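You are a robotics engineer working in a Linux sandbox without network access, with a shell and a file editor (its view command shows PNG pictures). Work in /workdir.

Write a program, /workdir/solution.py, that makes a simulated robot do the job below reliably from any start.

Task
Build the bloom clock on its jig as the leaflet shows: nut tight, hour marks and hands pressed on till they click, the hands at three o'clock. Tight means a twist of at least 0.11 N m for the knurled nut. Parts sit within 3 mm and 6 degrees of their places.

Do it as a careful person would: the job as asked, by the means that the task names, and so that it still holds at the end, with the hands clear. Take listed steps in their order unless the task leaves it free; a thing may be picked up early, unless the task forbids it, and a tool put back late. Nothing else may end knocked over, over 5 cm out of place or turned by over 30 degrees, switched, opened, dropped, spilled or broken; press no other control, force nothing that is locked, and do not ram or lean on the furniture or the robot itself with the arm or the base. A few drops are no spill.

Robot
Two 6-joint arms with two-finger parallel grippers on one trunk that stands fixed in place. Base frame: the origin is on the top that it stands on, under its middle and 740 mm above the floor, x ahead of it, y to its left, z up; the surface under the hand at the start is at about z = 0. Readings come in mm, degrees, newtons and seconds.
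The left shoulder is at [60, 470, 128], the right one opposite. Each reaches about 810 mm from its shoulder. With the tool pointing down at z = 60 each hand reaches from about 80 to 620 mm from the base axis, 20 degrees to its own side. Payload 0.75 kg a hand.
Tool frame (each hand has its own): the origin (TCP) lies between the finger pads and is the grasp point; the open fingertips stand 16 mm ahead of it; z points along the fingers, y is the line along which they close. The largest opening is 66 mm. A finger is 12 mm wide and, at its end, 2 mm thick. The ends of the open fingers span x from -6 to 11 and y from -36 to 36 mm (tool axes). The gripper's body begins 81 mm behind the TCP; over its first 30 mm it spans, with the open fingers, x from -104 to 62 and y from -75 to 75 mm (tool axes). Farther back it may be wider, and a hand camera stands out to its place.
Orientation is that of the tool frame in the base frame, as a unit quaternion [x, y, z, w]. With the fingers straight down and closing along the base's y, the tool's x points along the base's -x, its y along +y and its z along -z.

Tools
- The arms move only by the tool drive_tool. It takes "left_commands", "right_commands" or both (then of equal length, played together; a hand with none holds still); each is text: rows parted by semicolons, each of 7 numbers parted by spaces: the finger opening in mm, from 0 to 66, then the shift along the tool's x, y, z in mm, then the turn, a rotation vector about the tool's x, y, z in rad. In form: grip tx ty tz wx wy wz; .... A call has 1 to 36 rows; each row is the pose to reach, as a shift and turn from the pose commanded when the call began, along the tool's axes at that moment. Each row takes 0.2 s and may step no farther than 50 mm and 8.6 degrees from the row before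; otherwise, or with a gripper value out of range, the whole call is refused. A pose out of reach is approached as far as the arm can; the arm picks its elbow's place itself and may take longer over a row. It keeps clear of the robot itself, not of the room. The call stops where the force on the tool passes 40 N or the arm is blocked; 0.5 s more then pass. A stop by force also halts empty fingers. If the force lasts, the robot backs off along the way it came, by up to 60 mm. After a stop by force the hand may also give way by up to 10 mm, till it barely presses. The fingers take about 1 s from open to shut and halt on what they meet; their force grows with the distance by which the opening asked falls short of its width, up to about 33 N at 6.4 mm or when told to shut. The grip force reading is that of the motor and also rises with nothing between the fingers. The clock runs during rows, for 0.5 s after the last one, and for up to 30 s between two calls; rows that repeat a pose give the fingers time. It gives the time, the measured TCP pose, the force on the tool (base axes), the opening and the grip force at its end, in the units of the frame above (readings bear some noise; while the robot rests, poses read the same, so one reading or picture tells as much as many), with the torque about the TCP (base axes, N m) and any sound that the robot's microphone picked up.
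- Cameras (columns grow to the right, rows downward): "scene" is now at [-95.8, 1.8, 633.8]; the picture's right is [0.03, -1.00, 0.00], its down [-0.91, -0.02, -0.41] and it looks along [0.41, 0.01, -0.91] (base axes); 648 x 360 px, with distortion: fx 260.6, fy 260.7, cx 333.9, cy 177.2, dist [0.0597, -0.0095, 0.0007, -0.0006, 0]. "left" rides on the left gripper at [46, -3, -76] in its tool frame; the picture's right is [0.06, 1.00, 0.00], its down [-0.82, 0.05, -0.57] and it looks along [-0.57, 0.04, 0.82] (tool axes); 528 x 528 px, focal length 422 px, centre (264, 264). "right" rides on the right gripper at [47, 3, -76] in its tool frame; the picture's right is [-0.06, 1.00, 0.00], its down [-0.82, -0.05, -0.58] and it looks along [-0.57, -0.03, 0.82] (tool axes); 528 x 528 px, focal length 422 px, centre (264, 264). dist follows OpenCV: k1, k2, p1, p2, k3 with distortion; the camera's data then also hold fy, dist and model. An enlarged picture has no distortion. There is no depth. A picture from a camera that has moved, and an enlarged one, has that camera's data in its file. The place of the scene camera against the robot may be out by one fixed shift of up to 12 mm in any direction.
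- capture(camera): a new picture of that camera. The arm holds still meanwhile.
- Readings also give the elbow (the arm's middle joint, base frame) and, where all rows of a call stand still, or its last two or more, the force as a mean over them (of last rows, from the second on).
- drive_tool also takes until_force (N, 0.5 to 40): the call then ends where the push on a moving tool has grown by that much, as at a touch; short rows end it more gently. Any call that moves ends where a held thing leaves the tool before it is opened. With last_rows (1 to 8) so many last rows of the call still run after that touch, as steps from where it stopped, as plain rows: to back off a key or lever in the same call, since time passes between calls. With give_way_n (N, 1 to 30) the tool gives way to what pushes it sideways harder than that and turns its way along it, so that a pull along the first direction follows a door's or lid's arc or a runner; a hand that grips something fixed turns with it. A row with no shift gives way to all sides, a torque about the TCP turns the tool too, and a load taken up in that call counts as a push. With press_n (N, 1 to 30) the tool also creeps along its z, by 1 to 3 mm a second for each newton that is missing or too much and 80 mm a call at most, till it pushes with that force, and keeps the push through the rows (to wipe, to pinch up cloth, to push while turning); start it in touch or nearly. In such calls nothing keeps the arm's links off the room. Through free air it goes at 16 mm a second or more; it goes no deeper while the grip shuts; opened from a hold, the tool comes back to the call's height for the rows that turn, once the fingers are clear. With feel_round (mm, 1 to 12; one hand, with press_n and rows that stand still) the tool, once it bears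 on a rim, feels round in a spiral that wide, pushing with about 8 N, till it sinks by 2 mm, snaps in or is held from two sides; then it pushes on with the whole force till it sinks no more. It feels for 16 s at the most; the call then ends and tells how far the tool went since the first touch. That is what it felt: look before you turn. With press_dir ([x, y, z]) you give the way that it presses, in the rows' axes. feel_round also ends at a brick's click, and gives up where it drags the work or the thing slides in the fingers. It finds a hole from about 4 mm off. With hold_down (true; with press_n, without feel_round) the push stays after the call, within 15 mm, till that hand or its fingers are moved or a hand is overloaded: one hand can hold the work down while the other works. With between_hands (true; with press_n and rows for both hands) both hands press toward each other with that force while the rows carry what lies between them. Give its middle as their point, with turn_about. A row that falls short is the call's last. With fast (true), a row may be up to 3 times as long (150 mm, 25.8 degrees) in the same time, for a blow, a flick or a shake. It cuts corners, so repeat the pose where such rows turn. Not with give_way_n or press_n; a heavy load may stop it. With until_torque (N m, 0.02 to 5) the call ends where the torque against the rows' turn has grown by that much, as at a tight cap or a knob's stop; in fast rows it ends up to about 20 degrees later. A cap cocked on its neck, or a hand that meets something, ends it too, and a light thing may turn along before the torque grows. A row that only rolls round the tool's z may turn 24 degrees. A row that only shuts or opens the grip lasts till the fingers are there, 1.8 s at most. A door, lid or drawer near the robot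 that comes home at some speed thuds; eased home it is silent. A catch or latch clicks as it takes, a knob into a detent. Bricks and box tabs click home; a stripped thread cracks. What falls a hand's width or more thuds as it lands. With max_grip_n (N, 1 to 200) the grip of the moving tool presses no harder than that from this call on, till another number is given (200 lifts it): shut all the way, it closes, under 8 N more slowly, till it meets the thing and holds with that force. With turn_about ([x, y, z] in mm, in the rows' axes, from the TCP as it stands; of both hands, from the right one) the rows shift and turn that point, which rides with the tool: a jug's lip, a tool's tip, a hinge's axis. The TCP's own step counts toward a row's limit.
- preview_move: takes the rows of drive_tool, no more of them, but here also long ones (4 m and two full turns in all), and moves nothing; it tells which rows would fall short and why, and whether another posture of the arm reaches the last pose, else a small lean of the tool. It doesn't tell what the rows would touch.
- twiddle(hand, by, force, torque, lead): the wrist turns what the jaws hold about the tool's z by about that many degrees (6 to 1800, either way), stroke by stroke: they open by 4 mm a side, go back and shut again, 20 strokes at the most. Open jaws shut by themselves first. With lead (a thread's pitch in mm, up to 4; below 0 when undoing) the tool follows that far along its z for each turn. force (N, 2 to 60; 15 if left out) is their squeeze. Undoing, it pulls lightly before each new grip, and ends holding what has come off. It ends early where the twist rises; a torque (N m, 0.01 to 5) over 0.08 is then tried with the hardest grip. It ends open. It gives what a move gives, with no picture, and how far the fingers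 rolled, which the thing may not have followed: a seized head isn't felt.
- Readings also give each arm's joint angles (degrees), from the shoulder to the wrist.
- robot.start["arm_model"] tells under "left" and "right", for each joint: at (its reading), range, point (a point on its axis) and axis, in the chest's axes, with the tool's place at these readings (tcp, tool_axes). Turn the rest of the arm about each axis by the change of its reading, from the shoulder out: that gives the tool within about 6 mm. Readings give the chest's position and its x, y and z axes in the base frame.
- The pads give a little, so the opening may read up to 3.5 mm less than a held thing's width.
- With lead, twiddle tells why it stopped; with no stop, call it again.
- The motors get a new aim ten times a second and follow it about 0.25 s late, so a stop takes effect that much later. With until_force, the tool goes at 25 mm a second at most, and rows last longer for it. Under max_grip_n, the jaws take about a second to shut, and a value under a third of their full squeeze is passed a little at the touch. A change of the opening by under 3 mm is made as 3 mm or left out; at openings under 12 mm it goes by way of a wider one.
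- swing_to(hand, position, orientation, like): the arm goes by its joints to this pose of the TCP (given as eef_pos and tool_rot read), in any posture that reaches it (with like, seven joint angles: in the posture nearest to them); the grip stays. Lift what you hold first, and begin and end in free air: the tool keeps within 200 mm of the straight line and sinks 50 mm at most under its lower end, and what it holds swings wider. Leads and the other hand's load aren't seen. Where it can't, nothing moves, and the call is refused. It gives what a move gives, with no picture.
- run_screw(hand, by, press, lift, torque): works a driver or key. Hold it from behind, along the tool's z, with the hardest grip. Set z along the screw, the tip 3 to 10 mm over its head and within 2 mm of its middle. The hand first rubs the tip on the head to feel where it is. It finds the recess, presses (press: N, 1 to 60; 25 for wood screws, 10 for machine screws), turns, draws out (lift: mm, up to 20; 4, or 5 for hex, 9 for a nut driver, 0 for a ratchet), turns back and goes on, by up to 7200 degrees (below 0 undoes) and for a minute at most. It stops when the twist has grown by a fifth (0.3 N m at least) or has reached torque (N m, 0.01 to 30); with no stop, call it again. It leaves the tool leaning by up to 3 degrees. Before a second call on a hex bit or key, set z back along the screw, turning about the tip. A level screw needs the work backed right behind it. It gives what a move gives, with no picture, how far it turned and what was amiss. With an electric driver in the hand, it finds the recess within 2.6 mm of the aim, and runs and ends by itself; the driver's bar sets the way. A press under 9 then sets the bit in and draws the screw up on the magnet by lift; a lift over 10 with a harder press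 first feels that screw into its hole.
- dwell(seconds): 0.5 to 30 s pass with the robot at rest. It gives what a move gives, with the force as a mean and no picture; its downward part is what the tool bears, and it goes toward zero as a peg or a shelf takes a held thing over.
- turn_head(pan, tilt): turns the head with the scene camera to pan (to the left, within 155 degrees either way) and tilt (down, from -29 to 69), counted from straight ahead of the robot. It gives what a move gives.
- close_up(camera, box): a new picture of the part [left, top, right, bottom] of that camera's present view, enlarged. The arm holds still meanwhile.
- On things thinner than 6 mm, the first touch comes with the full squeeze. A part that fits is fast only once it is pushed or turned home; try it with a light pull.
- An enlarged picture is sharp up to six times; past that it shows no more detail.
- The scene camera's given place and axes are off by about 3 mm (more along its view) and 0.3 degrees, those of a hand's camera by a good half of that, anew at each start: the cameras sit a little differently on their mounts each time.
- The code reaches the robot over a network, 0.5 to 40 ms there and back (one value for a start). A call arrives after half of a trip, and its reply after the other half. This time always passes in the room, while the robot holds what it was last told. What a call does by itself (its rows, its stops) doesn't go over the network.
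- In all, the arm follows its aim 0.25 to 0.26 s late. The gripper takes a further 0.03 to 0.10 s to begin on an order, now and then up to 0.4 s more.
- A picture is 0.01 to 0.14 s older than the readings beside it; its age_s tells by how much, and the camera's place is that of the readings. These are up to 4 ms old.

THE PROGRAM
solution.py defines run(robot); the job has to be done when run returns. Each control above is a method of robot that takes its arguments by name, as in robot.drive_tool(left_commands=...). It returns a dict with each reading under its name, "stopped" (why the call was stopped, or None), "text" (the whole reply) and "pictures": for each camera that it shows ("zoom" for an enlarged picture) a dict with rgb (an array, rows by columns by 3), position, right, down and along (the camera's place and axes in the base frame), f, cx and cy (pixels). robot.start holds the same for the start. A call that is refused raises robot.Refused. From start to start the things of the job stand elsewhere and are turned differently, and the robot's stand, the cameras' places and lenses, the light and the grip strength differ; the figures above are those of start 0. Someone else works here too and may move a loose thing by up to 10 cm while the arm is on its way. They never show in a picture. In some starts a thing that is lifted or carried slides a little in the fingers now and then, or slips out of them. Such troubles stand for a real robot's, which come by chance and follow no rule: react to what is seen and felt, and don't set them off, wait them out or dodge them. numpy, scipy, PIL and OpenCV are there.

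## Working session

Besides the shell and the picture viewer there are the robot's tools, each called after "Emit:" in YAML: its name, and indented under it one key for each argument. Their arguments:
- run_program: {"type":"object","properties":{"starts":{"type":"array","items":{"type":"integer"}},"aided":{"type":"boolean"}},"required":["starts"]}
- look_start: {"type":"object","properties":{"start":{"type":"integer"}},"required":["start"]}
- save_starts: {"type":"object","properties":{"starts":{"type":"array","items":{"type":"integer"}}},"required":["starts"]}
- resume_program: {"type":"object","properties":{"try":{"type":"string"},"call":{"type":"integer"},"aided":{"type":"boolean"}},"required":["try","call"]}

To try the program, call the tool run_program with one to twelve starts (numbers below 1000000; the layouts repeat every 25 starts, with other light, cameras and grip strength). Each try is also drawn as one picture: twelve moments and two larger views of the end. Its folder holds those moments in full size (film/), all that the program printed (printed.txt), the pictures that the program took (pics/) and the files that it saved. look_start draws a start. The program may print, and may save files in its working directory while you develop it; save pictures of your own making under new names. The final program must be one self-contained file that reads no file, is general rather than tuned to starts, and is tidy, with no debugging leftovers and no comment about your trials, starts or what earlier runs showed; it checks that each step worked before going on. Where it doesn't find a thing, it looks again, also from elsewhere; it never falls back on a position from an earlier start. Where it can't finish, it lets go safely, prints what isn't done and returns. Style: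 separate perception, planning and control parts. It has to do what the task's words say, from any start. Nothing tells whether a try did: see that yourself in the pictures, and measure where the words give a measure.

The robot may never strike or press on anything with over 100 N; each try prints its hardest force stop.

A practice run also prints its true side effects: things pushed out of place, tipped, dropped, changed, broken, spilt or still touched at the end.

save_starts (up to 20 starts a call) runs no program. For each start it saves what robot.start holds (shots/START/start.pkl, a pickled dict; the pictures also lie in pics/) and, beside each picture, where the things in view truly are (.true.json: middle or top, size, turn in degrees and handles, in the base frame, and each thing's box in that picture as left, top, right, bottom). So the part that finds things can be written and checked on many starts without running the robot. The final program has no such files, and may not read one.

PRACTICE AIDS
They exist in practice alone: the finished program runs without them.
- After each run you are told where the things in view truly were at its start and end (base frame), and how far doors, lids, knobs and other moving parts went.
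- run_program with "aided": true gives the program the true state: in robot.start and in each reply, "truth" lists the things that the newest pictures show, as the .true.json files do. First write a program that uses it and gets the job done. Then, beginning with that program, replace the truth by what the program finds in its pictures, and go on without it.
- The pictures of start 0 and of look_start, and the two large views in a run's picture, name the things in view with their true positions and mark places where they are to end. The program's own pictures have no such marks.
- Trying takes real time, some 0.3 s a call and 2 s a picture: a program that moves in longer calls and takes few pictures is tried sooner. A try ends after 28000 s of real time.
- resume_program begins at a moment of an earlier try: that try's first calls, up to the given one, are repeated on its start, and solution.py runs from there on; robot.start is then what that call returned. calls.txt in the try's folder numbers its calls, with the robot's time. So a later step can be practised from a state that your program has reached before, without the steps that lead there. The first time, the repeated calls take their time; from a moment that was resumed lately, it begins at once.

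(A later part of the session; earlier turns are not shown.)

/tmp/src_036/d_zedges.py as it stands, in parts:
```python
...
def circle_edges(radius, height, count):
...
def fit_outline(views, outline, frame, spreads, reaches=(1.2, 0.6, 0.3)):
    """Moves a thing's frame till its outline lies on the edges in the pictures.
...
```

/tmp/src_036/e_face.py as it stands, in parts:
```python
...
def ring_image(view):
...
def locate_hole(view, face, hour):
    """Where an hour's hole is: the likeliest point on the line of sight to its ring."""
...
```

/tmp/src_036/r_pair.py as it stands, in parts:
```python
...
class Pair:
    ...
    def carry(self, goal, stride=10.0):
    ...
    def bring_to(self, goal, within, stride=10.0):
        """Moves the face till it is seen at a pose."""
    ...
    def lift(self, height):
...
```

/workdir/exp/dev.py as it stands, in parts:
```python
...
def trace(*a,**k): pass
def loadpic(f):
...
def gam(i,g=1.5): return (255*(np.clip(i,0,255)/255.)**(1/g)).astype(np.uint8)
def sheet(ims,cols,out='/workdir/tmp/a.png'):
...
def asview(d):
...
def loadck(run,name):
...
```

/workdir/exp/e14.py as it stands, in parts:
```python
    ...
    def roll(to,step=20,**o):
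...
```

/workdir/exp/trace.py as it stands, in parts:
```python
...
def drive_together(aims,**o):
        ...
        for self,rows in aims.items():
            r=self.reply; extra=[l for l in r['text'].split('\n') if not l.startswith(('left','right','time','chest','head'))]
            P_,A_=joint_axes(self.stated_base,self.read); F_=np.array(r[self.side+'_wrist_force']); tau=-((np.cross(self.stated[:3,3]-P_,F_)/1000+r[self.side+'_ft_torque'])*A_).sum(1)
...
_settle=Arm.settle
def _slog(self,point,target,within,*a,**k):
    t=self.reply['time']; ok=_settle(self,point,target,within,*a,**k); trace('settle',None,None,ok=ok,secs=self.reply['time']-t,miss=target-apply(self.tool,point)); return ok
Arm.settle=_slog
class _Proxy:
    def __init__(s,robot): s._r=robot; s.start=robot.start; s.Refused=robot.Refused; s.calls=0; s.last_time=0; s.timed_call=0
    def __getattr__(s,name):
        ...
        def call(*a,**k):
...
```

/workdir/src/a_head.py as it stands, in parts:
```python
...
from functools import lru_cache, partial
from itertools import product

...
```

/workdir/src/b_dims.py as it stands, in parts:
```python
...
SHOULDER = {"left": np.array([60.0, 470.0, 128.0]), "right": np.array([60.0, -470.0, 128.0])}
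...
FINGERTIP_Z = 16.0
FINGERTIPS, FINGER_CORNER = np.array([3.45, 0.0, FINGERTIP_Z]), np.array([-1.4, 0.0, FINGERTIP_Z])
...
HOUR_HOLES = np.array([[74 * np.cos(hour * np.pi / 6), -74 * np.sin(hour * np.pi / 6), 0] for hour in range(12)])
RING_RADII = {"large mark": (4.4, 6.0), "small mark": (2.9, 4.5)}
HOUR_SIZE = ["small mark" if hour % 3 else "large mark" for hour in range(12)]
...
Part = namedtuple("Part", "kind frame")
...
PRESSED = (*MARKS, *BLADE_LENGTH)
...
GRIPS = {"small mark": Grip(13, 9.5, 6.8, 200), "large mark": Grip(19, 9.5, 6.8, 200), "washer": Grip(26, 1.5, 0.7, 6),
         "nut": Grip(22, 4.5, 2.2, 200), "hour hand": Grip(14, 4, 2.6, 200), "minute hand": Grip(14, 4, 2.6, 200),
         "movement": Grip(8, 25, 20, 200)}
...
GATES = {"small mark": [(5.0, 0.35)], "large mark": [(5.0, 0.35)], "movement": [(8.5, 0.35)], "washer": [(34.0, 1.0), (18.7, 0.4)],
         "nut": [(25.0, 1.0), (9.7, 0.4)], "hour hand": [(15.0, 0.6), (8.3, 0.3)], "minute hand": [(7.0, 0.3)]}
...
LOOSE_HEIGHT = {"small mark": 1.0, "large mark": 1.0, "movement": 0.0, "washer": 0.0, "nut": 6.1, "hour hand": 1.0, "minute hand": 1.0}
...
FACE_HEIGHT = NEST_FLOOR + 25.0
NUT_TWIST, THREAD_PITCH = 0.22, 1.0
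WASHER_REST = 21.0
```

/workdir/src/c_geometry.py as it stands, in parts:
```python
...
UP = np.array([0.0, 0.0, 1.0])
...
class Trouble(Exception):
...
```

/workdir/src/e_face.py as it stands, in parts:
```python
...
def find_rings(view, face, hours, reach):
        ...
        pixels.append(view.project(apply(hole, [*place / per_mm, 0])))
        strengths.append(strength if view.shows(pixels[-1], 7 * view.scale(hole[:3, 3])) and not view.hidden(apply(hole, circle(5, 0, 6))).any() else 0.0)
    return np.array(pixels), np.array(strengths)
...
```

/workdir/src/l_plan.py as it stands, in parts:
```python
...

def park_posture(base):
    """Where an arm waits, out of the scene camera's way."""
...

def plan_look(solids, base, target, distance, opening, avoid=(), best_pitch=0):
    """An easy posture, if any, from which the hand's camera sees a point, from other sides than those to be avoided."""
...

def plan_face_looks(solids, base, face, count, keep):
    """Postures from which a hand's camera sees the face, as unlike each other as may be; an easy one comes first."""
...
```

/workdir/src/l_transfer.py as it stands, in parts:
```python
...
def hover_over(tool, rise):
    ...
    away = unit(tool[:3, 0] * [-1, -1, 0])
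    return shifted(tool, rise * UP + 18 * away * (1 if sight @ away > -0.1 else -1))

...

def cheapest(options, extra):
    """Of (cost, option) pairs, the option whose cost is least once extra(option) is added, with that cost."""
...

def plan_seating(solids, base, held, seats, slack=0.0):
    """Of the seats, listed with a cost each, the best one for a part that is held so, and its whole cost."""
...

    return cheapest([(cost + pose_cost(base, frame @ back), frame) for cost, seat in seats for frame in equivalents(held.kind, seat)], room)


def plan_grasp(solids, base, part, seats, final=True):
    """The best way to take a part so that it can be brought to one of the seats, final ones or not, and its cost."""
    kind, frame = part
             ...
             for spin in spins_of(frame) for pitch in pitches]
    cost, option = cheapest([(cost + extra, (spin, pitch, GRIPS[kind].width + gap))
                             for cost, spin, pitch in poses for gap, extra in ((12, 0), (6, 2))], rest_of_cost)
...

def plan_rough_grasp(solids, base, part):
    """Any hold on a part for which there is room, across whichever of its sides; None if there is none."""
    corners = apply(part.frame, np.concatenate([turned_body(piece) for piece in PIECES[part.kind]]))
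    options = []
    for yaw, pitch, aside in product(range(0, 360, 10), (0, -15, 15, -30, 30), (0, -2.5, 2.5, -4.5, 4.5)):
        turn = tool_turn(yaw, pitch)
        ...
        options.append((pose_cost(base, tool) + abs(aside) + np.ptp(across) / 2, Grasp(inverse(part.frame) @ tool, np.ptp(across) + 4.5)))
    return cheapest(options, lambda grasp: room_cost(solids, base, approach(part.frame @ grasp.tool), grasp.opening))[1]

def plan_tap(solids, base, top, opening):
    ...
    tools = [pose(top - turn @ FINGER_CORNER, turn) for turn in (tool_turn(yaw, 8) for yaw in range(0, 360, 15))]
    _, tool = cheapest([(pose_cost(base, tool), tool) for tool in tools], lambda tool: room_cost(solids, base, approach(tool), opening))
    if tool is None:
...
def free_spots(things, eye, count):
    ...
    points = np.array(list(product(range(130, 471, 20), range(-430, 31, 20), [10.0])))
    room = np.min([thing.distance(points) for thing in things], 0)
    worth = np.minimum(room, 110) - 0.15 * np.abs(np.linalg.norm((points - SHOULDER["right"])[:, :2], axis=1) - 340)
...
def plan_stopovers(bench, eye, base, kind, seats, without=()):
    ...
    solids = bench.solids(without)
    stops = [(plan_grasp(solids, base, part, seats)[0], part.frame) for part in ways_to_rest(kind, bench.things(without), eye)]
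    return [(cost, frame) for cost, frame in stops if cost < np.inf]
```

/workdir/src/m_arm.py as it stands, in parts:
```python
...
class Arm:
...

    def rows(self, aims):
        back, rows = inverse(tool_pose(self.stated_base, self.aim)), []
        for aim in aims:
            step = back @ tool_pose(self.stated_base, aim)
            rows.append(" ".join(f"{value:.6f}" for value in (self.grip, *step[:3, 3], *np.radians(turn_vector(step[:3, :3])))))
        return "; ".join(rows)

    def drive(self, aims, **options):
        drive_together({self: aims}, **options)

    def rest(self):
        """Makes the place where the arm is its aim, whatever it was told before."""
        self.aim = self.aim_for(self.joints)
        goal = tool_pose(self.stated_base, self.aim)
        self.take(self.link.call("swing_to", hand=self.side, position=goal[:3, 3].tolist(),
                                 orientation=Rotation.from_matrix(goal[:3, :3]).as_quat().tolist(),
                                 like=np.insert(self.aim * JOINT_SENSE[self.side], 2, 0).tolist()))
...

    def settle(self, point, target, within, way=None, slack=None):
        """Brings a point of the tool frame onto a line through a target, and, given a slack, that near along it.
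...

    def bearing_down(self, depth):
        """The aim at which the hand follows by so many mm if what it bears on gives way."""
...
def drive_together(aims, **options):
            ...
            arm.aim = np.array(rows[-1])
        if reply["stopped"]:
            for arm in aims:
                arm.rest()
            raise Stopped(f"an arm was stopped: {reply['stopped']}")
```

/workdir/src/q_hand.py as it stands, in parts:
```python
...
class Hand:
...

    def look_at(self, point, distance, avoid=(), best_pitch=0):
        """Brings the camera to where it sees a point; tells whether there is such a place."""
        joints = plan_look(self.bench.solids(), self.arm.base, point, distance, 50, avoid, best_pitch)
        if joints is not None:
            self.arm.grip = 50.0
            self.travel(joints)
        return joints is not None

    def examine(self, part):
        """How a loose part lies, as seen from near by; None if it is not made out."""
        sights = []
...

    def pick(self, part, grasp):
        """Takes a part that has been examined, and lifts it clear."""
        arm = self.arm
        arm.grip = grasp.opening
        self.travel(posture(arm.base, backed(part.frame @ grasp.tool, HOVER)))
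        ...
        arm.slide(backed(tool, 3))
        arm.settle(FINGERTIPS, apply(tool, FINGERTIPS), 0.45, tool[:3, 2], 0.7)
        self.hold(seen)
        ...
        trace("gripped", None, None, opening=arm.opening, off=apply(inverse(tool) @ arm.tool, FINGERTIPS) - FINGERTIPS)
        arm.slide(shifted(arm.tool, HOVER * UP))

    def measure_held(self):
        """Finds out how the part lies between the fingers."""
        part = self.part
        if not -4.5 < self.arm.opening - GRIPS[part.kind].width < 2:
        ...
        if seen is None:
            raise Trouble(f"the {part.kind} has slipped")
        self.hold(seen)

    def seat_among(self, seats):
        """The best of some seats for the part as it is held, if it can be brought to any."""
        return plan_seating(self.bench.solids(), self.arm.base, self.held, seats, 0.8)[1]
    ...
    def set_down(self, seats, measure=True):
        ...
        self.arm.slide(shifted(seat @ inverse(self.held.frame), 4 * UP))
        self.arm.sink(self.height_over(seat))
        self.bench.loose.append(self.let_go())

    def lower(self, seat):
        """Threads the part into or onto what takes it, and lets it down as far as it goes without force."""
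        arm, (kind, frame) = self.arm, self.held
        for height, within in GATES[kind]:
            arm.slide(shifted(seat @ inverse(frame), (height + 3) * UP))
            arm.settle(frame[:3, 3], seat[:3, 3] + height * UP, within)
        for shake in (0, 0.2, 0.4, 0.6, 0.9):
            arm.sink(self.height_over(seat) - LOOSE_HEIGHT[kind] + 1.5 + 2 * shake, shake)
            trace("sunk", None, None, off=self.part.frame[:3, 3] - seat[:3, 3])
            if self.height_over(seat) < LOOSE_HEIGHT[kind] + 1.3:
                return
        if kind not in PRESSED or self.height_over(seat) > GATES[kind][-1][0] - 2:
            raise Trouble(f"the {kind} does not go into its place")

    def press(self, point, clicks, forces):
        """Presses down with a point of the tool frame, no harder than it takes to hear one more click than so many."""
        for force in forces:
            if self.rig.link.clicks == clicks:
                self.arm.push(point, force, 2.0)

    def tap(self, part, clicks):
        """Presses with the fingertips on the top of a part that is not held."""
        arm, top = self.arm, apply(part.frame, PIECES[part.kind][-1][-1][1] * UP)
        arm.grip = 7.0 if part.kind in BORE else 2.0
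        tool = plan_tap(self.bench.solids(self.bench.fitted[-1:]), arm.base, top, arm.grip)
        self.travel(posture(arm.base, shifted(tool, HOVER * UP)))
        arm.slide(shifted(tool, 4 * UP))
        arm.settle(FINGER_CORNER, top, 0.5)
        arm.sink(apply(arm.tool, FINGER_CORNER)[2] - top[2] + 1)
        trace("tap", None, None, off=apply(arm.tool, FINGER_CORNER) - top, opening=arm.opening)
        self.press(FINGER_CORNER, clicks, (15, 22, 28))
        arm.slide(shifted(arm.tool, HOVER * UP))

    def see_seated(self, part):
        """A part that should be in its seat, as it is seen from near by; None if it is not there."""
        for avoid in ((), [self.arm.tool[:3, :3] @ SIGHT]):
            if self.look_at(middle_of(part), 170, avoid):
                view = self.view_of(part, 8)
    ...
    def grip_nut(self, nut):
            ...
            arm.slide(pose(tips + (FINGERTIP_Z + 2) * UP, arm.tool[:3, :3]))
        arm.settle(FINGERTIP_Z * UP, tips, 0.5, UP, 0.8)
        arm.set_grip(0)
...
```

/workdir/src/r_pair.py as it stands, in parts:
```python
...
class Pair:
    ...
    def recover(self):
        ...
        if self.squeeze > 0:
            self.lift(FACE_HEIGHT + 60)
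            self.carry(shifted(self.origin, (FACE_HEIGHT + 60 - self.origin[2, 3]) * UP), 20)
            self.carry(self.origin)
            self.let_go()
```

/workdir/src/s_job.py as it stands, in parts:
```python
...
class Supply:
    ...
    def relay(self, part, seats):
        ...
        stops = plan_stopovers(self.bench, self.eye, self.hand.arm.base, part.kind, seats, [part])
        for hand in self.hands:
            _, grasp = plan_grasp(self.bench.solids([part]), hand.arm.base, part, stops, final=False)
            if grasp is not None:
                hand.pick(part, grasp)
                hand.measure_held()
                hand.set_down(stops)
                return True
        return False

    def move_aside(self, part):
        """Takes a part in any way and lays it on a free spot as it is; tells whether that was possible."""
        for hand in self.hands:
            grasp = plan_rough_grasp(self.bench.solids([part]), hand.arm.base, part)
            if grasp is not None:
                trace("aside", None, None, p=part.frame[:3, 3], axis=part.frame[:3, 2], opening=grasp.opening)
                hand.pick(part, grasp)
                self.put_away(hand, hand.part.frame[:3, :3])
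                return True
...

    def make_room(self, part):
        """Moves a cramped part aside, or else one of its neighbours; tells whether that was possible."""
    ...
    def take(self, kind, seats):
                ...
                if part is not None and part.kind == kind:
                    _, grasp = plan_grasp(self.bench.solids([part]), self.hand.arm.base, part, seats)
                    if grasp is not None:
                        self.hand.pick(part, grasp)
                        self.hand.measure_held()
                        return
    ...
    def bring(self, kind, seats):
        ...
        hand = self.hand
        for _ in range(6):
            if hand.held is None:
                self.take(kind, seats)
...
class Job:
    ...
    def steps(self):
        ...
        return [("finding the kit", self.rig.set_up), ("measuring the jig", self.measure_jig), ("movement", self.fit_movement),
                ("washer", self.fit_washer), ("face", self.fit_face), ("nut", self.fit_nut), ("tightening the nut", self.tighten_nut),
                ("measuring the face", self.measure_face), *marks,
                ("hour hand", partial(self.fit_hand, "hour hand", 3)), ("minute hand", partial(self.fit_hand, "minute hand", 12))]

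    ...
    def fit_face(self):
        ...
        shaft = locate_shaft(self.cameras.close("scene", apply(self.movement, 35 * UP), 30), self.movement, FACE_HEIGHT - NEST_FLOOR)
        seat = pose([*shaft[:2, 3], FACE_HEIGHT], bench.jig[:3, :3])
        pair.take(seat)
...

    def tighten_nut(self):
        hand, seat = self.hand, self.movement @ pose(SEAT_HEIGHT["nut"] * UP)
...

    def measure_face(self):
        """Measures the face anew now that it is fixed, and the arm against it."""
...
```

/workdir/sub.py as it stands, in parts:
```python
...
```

```bash
cd /workdir && cat > tmp/hd.py <<'E'
exec(open('/workdir/exp/dev.py').read())
import re
out=[]
for s in (0,1,2,3,5,6,7,8):
    r=f'runs/038_start{s}'; B,S=loadck(f'038_{s}','measuring the face'); L=open(r+'/trace.txt').read().split('\n')
    J=sorted(glob.glob(r+'/pics/*_zoom.json'),key=lambda f:int(f.split('/')[-1].split('_')[0])); C=[json.load(open(f)) for f in J]
    for k,l in enumerate(L):
        if ' hole ' in l:
            n=int(l.split()[0])-1; hour=int(float(l.split('hour=')[1].split()[0])); pitch=float(l.split('pitch=')[1])
            tag,v,res,kw,arms=pickle.load(open(f'{r}/v{n:03d}.pkl','rb')); v=asview(v)
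            i=[i for i,c in enumerate(C) if np.allclose(c['position'],v.stated[:3,3],atol=.06) and abs(c['f']-v.focal[0])<.5 and abs(c['cx']-v.centre[0])<.5][-1]
            w=View(loadpic(J[i+1][:-5]+'.png'),v.frame); w.rgb*=S['cams']['casts']['right'].mean()/S['cams']['casts']['right']; w.covers=v.covers+[apply(Part(*res).frame,b) for b in bodies_of(res[0])]
            sunk=[np.array(re.findall(r'-?[\d.]+',x.split('off=')[1]),float) for x in L[k+1:k+9] if ' sunk ' in x]
            miss=[np.array(re.findall(r'-?[\d.]+',x.split('miss=')[1]),float) for x in L[k+1:k+3] if ' settle ' in x]
            d=dict(w.__dict__); d['rgb']=np.clip(d['rgb'],0,255).astype(np.uint8)
            out.append((s,hour,pitch,d,B.face,sunk,miss))
pickle.dump(out,open('tmp/holes.pkl','wb')); print(len(out))
E
python3 tmp/hd.py; cat > tmp/hd2.py <<'E'
exec(open('/workdir/exp/dev.py').read())
H=pickle.load(open('tmp/holes.pkl','rb')); ims=[]
R={}
for s,hour,pitch,d,face,sunk,miss in H:
    v=asview(d)
    try: hole=locate_hole(v,face,hour)
    except Trouble: continue
    size=HOUR_SIZE[hour]; ri,ro=RING_RADII[size]; res=[]
    for rad,sign in ((ro,1),(ri,-1)):
        e=circle_edges(rad,0,64); e[:,1]*=sign
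        f=fit_outline([v],lambda v,f:[(ring_image(v) if sign>0 else brightness(v),e)],pose(hole),(3,3,3,0,0,0),(.6,.3,.2))
        k=np.linalg.norm(hole-v.eye)/np.linalg.norm(f.frame[:3,3]-v.eye)
        res+= [rad*k,f.share,f.count]
    R.setdefault((size,s),[]).append(res)
    if s in(2,8) or sunk[0][2]>2.5: print(s,hour,pitch,np.round(res,3),hole-apply(face,HOUR_HOLES[hour]),sunk[0],miss[0])
    if len(ims)<2 or pitch>45: ims.append(gam(v.rgb,1.2))
for k in sorted(R): print(k,np.round(np.median(R[k],0)[[0,3]],3).tolist(),np.round(np.std(R[k],0)[[0,3]],3).tolist())
sheet(ims[:6],3)
E
python3 tmp/hd2.py
```

```text
Traceback (most recent call last):
  File "/workdir/tmp/hd.py", line 9, in <module>
    n=int(l.split()[0])-1; hour=int(float(l.split('hour=')[1].split()[0])); pitch=float(l.split('pitch=')[1])
                                          ~~~~~~~~~~~~~~~~^^^
IndexError: list index out of range
Traceback (most recent call last):
  File "/workdir/tmp/hd2.py", line 2, in <module>
    H=pickle.load(open('tmp/holes.pkl','rb')); ims=[]
                  ~~~~^^^^^^^^^^^^^^^^^^^^^^
FileNotFoundError: [Errno 2] No such file or directory: 'tmp/holes.pkl'
```

```bash
cd /workdir && sed -i "s/if ' hole ' in l:/if ' hole hour' in l:/" tmp/hd.py && python3 tmp/hd.py && python3 tmp/hd2.py
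```

```text
91
1 4 0.16 [ 4.48  1.   64.    3.07  1.   64.  ] [0.01 0.11 0.01] [0.4  0.29 4.02] [-0.22 -0.86 -4.49]
1 5 0.15 [ 4.48  1.   64.    3.07  1.   64.  ] [ 0.43 -0.18  0.01] [ 0.15 -0.47  3.91] [-0.43 -0.27 -2.99]
1 7 0.09 [ 4.48  1.   64.    3.07  1.   64.  ] [-0.03 -0.38 -0.02] [0.52 0.3  3.94] [-0.48 -0.55 -3.63]
2 3 0.5 [ 5.96  1.   64.    4.53  0.98 64.  ] [-0.38 -0.28 -0.02] [-0.03 -0.8   0.57] [ 0.03  0.06 -1.79]
2 6 18.08 [ 5.98  1.   64.    4.54  1.   64.  ] [-0.56 -0.77 -0.05] [ 0.22 -0.01  4.64] [-0.41 -0.38 -4.39]
2 6 3.68 [ 5.98  1.   64.    4.54  1.   64.  ] [-0.86 -1.45 -0.1 ] [ 0.08 -0.25  2.11] [-0.15 -0.11 -0.13]
2 0 9.99 [ 5.96  1.   64.    4.53  1.   64.  ] [-0.51  1.04  0.06] [ 0.26 -0.87  0.74] [-0.17  0.08 -1.27]
2 9 10.36 [ 5.97  1.   64.    4.54  1.   64.  ] [-2.32 -1.03 -0.16] [-0.21 -0.11  0.93] [-0.3   0.1  -0.96]
2 2 0.98 [ 4.5   1.   64.    3.05  1.   64.  ] [0.76 0.2  0.04] [0.38 0.74 4.17] [-0.23 -0.45 -1.59]
2 1 0.1 [ 4.5   1.   64.    3.05  1.   64.  ] [0.6  1.21 0.08] [ 0.56 -0.37  0.57] [-0.31 -0.14 -2.28]
2 4 53.96 [ 4.48  1.   64.    3.05  1.   64.  ] [ 0.67 -1.    0.08] [-0.18 -0.5   0.83] [ 0.   -0.52 -1.71]
2 5 0.47 [ 4.5   1.   64.    3.06  1.   64.  ] [ 0.03 -1.77 -0.09] [-0.3  -0.43  0.9 ] [ 0.19  0.05 -0.52]
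2 7 10.53 [ 4.48  1.   64.    3.06  1.   64.  ] [-1.7  -2.16  0.01] [ 0.57 -0.12  3.01] [-0.11 -0.6  -2.86]
2 8 10.19 [ 4.51  1.   64.    3.07  1.   64.  ] [-2.49 -1.53 -0.19] [-0.14 -0.5   0.7 ] [-0.08 -0.03 -1.45]
2 11 9.93 [ 4.49  1.   64.    3.05  1.   64.  ] [-1.41  1.51  0.04] [-0.63 -0.23  0.68] [-0.19 -0.27 -2.23]
5 9 39.72 [ 5.97  1.   64.    4.56  0.77 64.  ] [-0.4  -0.28 -0.05] [-0.08  0.33  4.23] [-0.43  0.   -1.84]
7 5 9.95 [ 4.5   1.   64.    3.07  1.   64.  ] [-0.66 -1.15 -0.02] [-0.15 -0.33  3.59] [-0.15  0.03 -1.65]
7 10 10.27 [ 4.5   1.   64.    3.06  1.   64.  ] [-1.57 -0.55 -0.13] [0.19 0.51 4.05] [-0.25  0.18 -1.34]
8 3 0.66 [ 5.96  1.   64.    4.56  0.98 64.  ] [-0.2  -0.5  -0.03] [-0.48 -0.15  1.  ] [ 0.09 -0.24 -1.34]
8 6 0.93 [ 5.95  1.   64.    4.55  1.   64.  ] [-0.14 -0.05 -0.01] [-0.32 -0.72  0.23] [-0.12  0.14 -1.33]
8 0 10.47 [ 5.95  1.   64.    4.55  1.   64.  ] [-0.91  0.59 -0.03] [ 0.08 -0.15  0.75] [-0.41  0.09 -0.65]
8 9 10.17 [ 5.96  1.   64.    4.56  1.   64.  ] [-1.59 -0.47 -0.12] [-0.48 -0.35  0.9 ] [0.52 0.3  2.09]
8 4 0.57 [ 4.48  1.   64.    3.07  1.   64.  ] [ 1.06 -1.42 -0.02] [-0.49 -0.68  0.79] [-0.13 -0.01 -1.8 ]
8 5 0.64 [ 4.47  1.   64.    3.06  1.   64.  ] [ 0.25 -2.26 -0.08] [-0.16 -0.69  1.21] [0.29 0.3  0.24]
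8 11 50.34 [ 4.5   1.   64.    3.08  1.   64.  ] [-0.86  0.46 -0.38] [0.43 0.17 4.11] [-0.01 -0.05  0.52]
('large mark', 0) [5.982, 4.552] [0.006, 0.006]
('large mark', 1) [5.967, 4.56] [0.002, 0.001]
('large mark', 2) [5.975, 4.537] [0.008, 0.007]
('large mark', 3) [5.983, 4.552] [0.011, 0.009]
('large mark', 5) [5.967, 4.563] [0.006, 0.005]
('large mark', 6) [5.996, 4.557] [0.006, 0.005]
('large mark', 7) [5.984, 4.552] [0.006, 0.005]
('large mark', 8) [5.958, 4.555] [0.007, 0.005]
('small mark', 0) [4.505, 3.066] [0.004, 0.003]
('small mark', 1) [4.482, 3.069] [0.003, 0.002]
('small mark', 2) [4.496, 3.054] [0.011, 0.007]
('small mark', 3) [4.498, 3.063] [0.004, 0.004]
('small mark', 5) [4.479, 3.073] [0.004, 0.003]
('small mark', 6) [4.515, 3.068] [0.009, 0.004]
('small mark', 7) [4.505, 3.063] [0.003, 0.004]
('small mark', 8) [4.481, 3.071] [0.011, 0.006]
```

```bash
cd /workdir && cp -r src tmp/src_038 && cat > tmp/ed.py <<'E'
from sub import *
sub('a_head','from itertools import product','from heapq import heapify, heappop, heappush\nfrom itertools import product')
# ---- planning by generators
between('l_transfer','def cheapest(','def plan_seating(','')
sub('l_plan','''def park_posture(''','''def by_cost(options, extra):
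    """Of (cost, option) pairs, those that are possible, in the order of their cost once extra(option) is added."""
    queue = [(cost, index, False, option) for index, (cost, option) in enumerate(options)]
    heapify(queue)
    while queue and queue[0][0] < np.inf:
        cost, index, whole, option = heappop(queue)
        if whole:
            yield cost, option
        else:
            heappush(queue, (cost + extra(option), index, True, option))


def cheapest(options):
    return next(options, (np.inf, None))


def park_posture(''')
between('l_plan','def plan_look(','def plan_face_looks(','''def plan_looks(solids, base, target, distance, opening, avoid=(), best_pitch=0):
    """Tool poses, with their costs, from which the hand's camera sees a point, from other sides than those to be avoided."""
    def hindrance(tool):
        free = in_sight(solids, apply(tool, EYE), target, 8) and clearance(solids, base, posture(base, tool), opening) > 15
        return 0 if free else np.inf

    options = []
    for yaw, pitch in product(range(-165, 181, 15), (0, -15, 15, -30, 30)):
        tool = looking(target, distance, tool_turn(yaw, pitch))
        joints = posture(base, tool)
        if joints is not None and all(angle_between(tool[:3, :3] @ SIGHT, sight) > 20 for sight in avoid):
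            options.append((strain(joints) + abs(pitch - best_pitch) / 20, tool))
    return by_cost(options, hindrance)


''')
sub('l_transfer','''    return cheapest([(cost + pose_cost(base, frame @ back), frame) for cost, seat in seats for frame in equivalents(held.kind, seat)], room)''',
'''    options = [(cost + pose_cost(base, frame @ back), frame) for cost, seat in seats for frame in equivalents(held.kind, seat)]
    return cheapest(by_cost(options, room))''')
sub('l_transfer','''def plan_grasp(solids, base, part, seats, final=True):
    """The best way to take a part so that it can be brought to one of the seats, final ones or not, and its cost."""''',
'''def plan_grasps(solids, base, part, seats, final=True):
    """Ways to take a part, with their costs, so that it can be brought to one of the seats, final ones or not."""''')
between('l_transfer','    cost, option = cheapest([(cost + extra','def plan_rough_grasp(','''    options = [(cost + extra, (spin, pitch, GRIPS[kind].width + gap)) for cost, spin, pitch in poses for gap, extra in ((12, 0), (6, 2))]
    return ((cost, Grasp(tool_on(kind, spin, pitch), opening)) for cost, (spin, pitch, opening) in by_cost(options, rest_of_cost))


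''')
sub('l_transfer','''def plan_rough_grasp(solids, base, part):
    """Any hold on a part for which there is room, across whichever of its sides; None if there is none."""''','''def plan_rough_grasps(solids, base, part):
    """Any holds on a part for which there is room, across whichever of its sides, with their costs."""''')
sub('l_transfer','(0, -15, 15, -30, 30), (0, -2.5','(0, -15, 15, -30, 30, 40), (0, -2.5')
sub('l_transfer','''    return cheapest(options, lambda grasp: room_cost(solids, base, approach(part.frame @ grasp.tool), grasp.opening))[1]''',
'''    return by_cost(options, lambda grasp: room_cost(solids, base, approach(part.frame @ grasp.tool), grasp.opening))''')
sub('l_transfer','''    _, tool = cheapest([(pose_cost(base, tool), tool) for tool in tools], lambda tool: room_cost(solids, base, approach(tool), opening))''',
'''    options = [(pose_cost(base, tool), tool) for tool in tools]
    _, tool = cheapest(by_cost(options, lambda tool: room_cost(solids, base, approach(tool), opening)))''')
sub('l_transfer','(plan_grasp(solids, base, part, seats)[0], part.frame)','(cheapest(plan_grasps(solids, base, part, seats))[0], part.frame)')
sub('l_transfer','''    room = np.min([thing''','''    points = points[np.linalg.norm((points - SHOULDER["right"])[:, :2], axis=1) > 250]
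    room = np.min([thing''')
sub('l_transfer','rise * UP + 18 * away * (1 if','rise * UP + 21 * sight[2] ** 2 * away * (1 if')
sub('e_face','''        strengths.append(strength if view.shows(pixels[-1], 7 * view.scale(hole[:3, 3])) and not view.hidden(apply(hole, circle(5, 0, 6))).any() else 0.0)''',
'''        rim = apply(hole, circle(RING_RADII[HOUR_SIZE[hour]][1] + 0.5, 0, 8) + [*place / per_mm, 0])
        strengths.append(strength if view.shows(view.project(rim), 2).all() and not view.hidden(rim).any() else 0.0)''')

# ---- arm
between('m_arm','    def rows(self','    def drive(self','''    def rows(self, aims):
        back, rows = inverse(tool_pose(self.stated_base, self.aim)), []
        for aim in aims:
            step = back @ tool_pose(self.stated_base, aim)
            rows.append(" ".join(f"{value:.6f}" for value in (self.grip, *step[:3, 3], *np.radians(turn_vector(step[:3, :3])))))
        return "; ".join(rows)

    def reaches(self, tool):
        """Whether the robot lets the hand come to a pose, with a little to spare; it may not, near the arm's own base."""
        if flat_distance(tool[:3, 3], self.base[:3, 3]) > 260:
            return True
        joints = joints_for(self.base, shifted(tool, 3 * unit((self.base - tool)[:3, 3] * [1, 1, 0]) - 2 * UP))
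        aims = [*np.linspace(self.aim, self.aim_for(raised(self.base, joints, 200)), 6), self.aim_for(joints)]
        return f" {len(aims)} (row" not in self.link.call("preview_move", **{self.side + "_commands": self.rows(aims)})["text"]

''')
between('m_arm','    def settle(','    def bearing_down(','''    def settle(self, point, target, within, short, way=None):
        """Brings a point of the tool frame onto a line through a target, and between two distances short of it.

        Unless another way is given, the line is that along which the shoulder alone moves the point.
        """
        middle, slack = np.mean(short), np.ptp(short) / 2
        for attempt in range(18):
            here = apply(self.tool, point)
            rates = self.rates(here)
            line = unit(rates[1] if way is None else way)
            along = (target - here) @ line - middle
            aside = target - here - (along + middle) * line
            ease = 1 + max(0, attempt - 5) / 10
            along *= abs(along) > slack * ease
            if np.linalg.norm(aside) < within * ease and not along:
                return
            if attempt == 8:
                self.rest()
                continue
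            change = np.array([0, along / (rates[1] @ line), 0, 0, 0, 0])
            rates -= np.outer(rates @ line, line)
            self.jog(change + fewest_joints(rates, aside - change @ rates, 0.7 * within), point)
        raise Trouble("an arm does not come to rest where it should")

    def sink(self, depth):
        """Lowers the hand by the shoulder alone; it bears on what it meets with about 1 N for each mm that is left."""
        aims = [self.bearing_down(share * depth) for share in gentle_shares(depth / 3)]
        self.drive(aims + aims[-1:])

    def shake(self, radius):
        """Takes the hand twice round a small level circle while it bears down lightly."""
        fine = np.array([1, 0, 0, 1, 1, 0])
        turns = circle(radius, 0, 8)[:, :2] @ np.linalg.pinv(self.rates(self.tool[:3, 3])[:, :2] * fine[:, None])
        urge = self.FRICTION * np.clip((turns - np.roll(turns, 1, 0)) / 0.01, -1, 1)
        self.drive(list(self.bearing_down(1.5) + turns + urge) * 2 + [self.bearing_down(1.5)])

''')
sub('m_arm','''        if reply["stopped"]:
            for arm in aims:
                arm.rest()
            raise''','''        if reply["stopped"] or "out of reach" in reply["text"]:
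            for arm in aims:
                arm.rest()
        if reply["stopped"]:
            raise''')

# ---- hand
between('q_hand','    def look_at(','    def examine(','''    def look_at(self, point, distance, avoid=(), best_pitch=0):
        """Brings the camera to where it sees a point; tells whether there is such a place."""
        for _, tool in plan_looks(self.bench.solids(), self.arm.base, point, distance, 50, avoid, best_pitch):
            if self.arm.reaches(tool):
                self.arm.grip = 50.0
                self.travel(posture(self.arm.base, tool))
                return True
        return False

''')
sub('q_hand','''    def pick(self, part, grasp):
        """Takes a part that has been examined, and lifts it clear."""
        arm = self.arm
''','''    def pick(self, part, grasps):
        """Takes a part by the first of some grasps that can be had, and lifts it clear; tells whether there was one."""
        arm = self.arm
        grasp = next((grasp for _, grasp in grasps if arm.reaches(part.frame @ grasp.tool)), None)
        if grasp is None:
            return False
''')
sub('q_hand','apply(tool, FINGERTIPS), 0.45, tool[:3, 2], 0.7)','apply(tool, FINGERTIPS), 0.45, (-0.7, 0.7), tool[:3, 2])')
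sub('q_hand','''        arm.slide(shifted(arm.tool, HOVER * UP))

    def measure_held(self):
        """Finds out how the part lies between the fingers."""''','''        arm.slide(shifted(arm.tool, HOVER * UP))
        return True

    def measure_held(self):
        """Finds out how the part lies between the fingers; tells whether that is about as was thought."""''')
sub('q_hand','''            raise Trouble(f"the {part.kind} has slipped")
        self.hold(seen)
''','''            raise Trouble(f"the {part.kind} has slipped")
        self.hold(seen)
        change = inverse(part.frame) @ self.part.frame
        return np.linalg.norm(change[:3, 3]) < 2 and np.linalg.norm(turn_vector(change[:3, :3])) < 4
''')
sub('q_hand','self.arm.sink(self.height_over(seat))','self.arm.sink(max(self.height_over(seat), 0))')
between('q_hand','    def lower(','    def press(','''    def lower(self, seat):
        """Threads the part into or onto what takes it, and lets it down as far as it goes without force."""
        arm, kind = self.arm, self.held.kind
        # What the camera judges least well is how far away a thing is, so further tries aim beyond and short.
        for beyond in (0.0, 0.6, -0.6):
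            goal = shifted(seat, beyond * unit(arm.tool[:3, :3] @ SIGHT * [1, 1, 0]))
            for height, within in GATES[kind]:
                if self.height_over(seat) > height or height == GATES[kind][-1][0]:
                    arm.slide(shifted(goal @ inverse(self.held.frame), (height + 3) * UP))
                    arm.settle(self.held.frame[:3, 3], goal[:3, 3] + height * UP, within, (0.6, 6))
            if self.ease_in(seat):
                return
            arm.slide(shifted(arm.tool, 4 * UP))
            if not self.measure_held():
                break
        raise Trouble(f"the {kind} does not go into its place")

    def ease_in(self, seat):
        """Lets the part down by short steps, and shakes it where it sticks; tells whether it has gone in."""
        kind, shakes = self.held.kind, [0.9, 0.5]
        gate, rest = GATES[kind][-1][0], LOOSE_HEIGHT[kind]
        for _ in range(10):
            before = self.height_over(seat)
            step = before - max(min(before, gate) - 5, rest - 1.5)
            self.arm.sink(step)
            trace("sunk", None, None, off=self.part.frame[:3, 3] - seat[:3, 3])
            if flat_distance(self.part.frame[:3, 3], seat[:3, 3]) > 2.2:
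                return False
            if self.height_over(seat) < rest + 1.3:
                return True
            if self.height_over(seat) > before - step + 2.2:
                if not shakes:
                    break
                self.arm.shake(shakes.pop())
        return kind in PRESSED and self.height_over(seat) < gate - 2.4

''')
sub('q_hand','arm.settle(FINGER_CORNER, top, 0.5)','arm.settle(FINGER_CORNER, top, 0.5, (0.6, 8))')
sub('q_hand','arm.settle(FINGERTIP_Z * UP, tips, 0.5, UP, 0.8)','arm.settle(FINGERTIP_Z * UP, tips, 0.5, (-0.8, 0.8), UP)')

# ---- supply
between('s_job','        for hand in self.hands:\n            _, grasp = plan_grasp','    def make_room(','''        for hand in self.hands:
            if hand.pick(part, plan_grasps(self.bench.solids([part]), hand.arm.base, part, stops, final=False)):
                hand.measure_held()
                hand.set_down(stops)
                return True
        return False

    def move_aside(self, part):
        """Takes a part in any way and lays it on a free spot as it is; tells whether that was possible."""
        for hand in self.hands:
            if hand.pick(part, plan_rough_grasps(self.bench.solids([part]), hand.arm.base, part)):
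                trace("aside", None, None, p=part.frame[:3, 3], axis=part.frame[:3, 2])
                self.put_away(hand, hand.part.frame[:3, :3])
                return True
        return False

''')
sub('s_job','''                    _, grasp = plan_grasp(self.bench.solids([part]), self.hand.arm.base, part, seats)
                    if grasp is not None:
                        self.hand.pick(part, grasp)
''','''                    if self.hand.pick(part, plan_grasps(self.bench.solids([part]), self.hand.arm.base, part, seats)):
''')
sub('s_job','''                hand.measure_held()
                return seat
            if hand.held is not None:
''','''                if hand.measure_held():
                    return seat
            elif hand.held is not None:
''')
sub('s_job','for _ in range(6):\n            if hand.held is None','for _ in range(8):\n            if hand.held is None')

# ---- nut and face
between('s_job','    def tighten_nut(','    def measure_face(','''    def screw_nut(self, gap=-np.inf):
        """Screws the nut down till it is tight, or till no more than a gap is left under it."""
        hand, seat = self.hand, self.movement @ pose(SEAT_HEIGHT["nut"] * UP)
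        hand.arm.grip = GRIPS["nut"].width + RELEASE
        hand.stand_over(self.nut.frame[:3, 3], HOVER, -150)
        for _ in range(14):
            old, (self.nut, tight) = self.nut, hand.turn_nut(self.nut, seat)
            self.bench.fitted = [self.nut if part is old else part for part in self.bench.fitted]
            if tight or self.nut.frame[2, 3] < seat[2, 3] + gap:
                hand.arm.slide(backed(hand.arm.tool, HOVER))
                return
        raise Trouble("the nut does not come down")

    def square_face(self):
        """Turns the face back if it has turned while the nut went on."""
        bench, pair = self.bench, self.pair
        for _ in range(3):
            self.rig.make_way()
            bench.face = self.rig.locate_face()[1]
            seat = pose(bench.face[:3, 3], rot_z(FACE_LEAD) @ bench.jig[:3, :3])
            trace("square", None, None, yaw=heading(bench.face[:3, 0]) - heading(bench.jig[:3, 0]))
            if angle_between(bench.face[:3, 0], seat[:3, 0]) < 2.5:
                return
            pair.take(seat)
            pair.bring_to(seat, 1.0)
            pair.let_go()
        raise Trouble("the face can't be set square")

''')
sub('s_job','''("nut", self.fit_nut), ("tightening the nut", self.tighten_nut),
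                ("measuring''','''("nut", self.fit_nut),
                ("screwing the nut down", partial(self.screw_nut, 1.4)), ("squaring the face", self.square_face),
                ("tightening the nut", self.screw_nut), ("measuring''')
sub('s_job','seat = pose([*shaft[:2, 3], FACE_HEIGHT], bench.jig[:3, :3])','seat = pose([*shaft[:2, 3], FACE_HEIGHT], rot_z(FACE_LEAD) @ bench.jig[:3, :3])')
sub('b_dims','NUT_TWIST, THREAD_PITCH = 0.22, 1.0\n','NUT_TWIST, THREAD_PITCH = 0.22, 1.0\n# The nut takes the face along by about this much as it comes tight.\nFACE_LEAD = 0.8\n')
sub('r_pair','''            self.lift(FACE_HEIGHT + 60)
            self.carry(shifted(self.origin, (FACE_HEIGHT + 60 - self.origin[2, 3]) * UP), 20)
''','''            if flat_distance(self.face[:3, 3], self.origin[:3, 3]) > 5:
                self.lift(FACE_HEIGHT + 60)
                self.carry(shifted(self.origin, (FACE_HEIGHT + 60 - self.origin[2, 3]) * UP), 20)
''')
sub('exp/trace.py',"if not l.startswith(('left','right','time','chest','head'))]","if not l.startswith(('left','right','time','chest','head')) or 'out of reach' in l]")
between('exp/trace.py','def _slog(','Arm.settle=_slog','''def _slog(self,point,target,within,*a,**k):
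    t=self.reply['time']; ok=False
    try: _settle(self,point,target,within,*a,**k); ok=True
    finally: trace('settle',None,None,ok=ok,secs=self.reply['time']-t,miss=target-apply(self.tool,point))
''')
E
python3 tmp/ed.py && grep -n "plan_grasp\b\|plan_look\b\|plan_rough_grasp\b\|cheapest(" src/*.py; sed -n '/def steps/,/def recover/p' src/s_job.py
```

```text
src/l_plan.py:41:def cheapest(options):
src/l_transfer.py:84:    return cheapest(by_cost(options, room))
src/l_transfer.py:127:    _, tool = cheapest(by_cost(options, lambda tool: room_cost(solids, base, approach(tool), opening)))
src/l_transfer.py:161:    stops = [(cheapest(plan_grasps(solids, base, part, seats))[0], part.frame) for part in ways_to_rest(kind, bench.things(without), eye)]
    def steps(self):
        marks = [(f"{size} {number + 1}", partial(self.fit_mark, size))
                 for size in ("large mark", "small mark") for number in range(HOUR_SIZE.count(size))]
        return [("finding the kit", self.rig.set_up), ("measuring the jig", self.measure_jig), ("movement", self.fit_movement),
                ("washer", self.fit_washer), ("face", self.fit_face), ("nut", self.fit_nut),
                ("screwing the nut down", partial(self.screw_nut, 1.4)), ("squaring the face", self.square_face),
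                ("tightening the nut", self.screw_nut), ("measuring the face", self.measure_face), *marks,
                ("hour hand", partial(self.fit_hand, "hour hand", 3)), ("minute hand", partial(self.fit_hand, "minute hand", 12))]

    def recover(self):
```

```bash
cd /workdir; wc -l src/*.py exp/main.py exp/trace.py; cat build.sh
```

```text
    16 src/a_head.py
    90 src/b_dims.py
   182 src/c_geometry.py
   187 src/d_view.py
   124 src/d_zedges.py
    99 src/e_face.py
   149 src/f_survey.py
   183 src/g_close.py
    72 src/j_calibration.py
   159 src/k_bench.py
   179 src/l_plan.py
   162 src/l_transfer.py
    44 src/l_zface.py
   222 src/m_arm.py
    56 src/n_cameras.py
   132 src/p_rig.py
   246 src/q_hand.py
    92 src/r_pair.py
   286 src/s_job.py
    16 exp/main.py
    81 exp/trace.py
  2777 total
#!/bin/bash
# build.sh [extra.py]: src/*.py (+ an experiment) -> solution.py
cd /workdir; cat src/*.py $@ > solution.py; python3 -m py_compile solution.py
```

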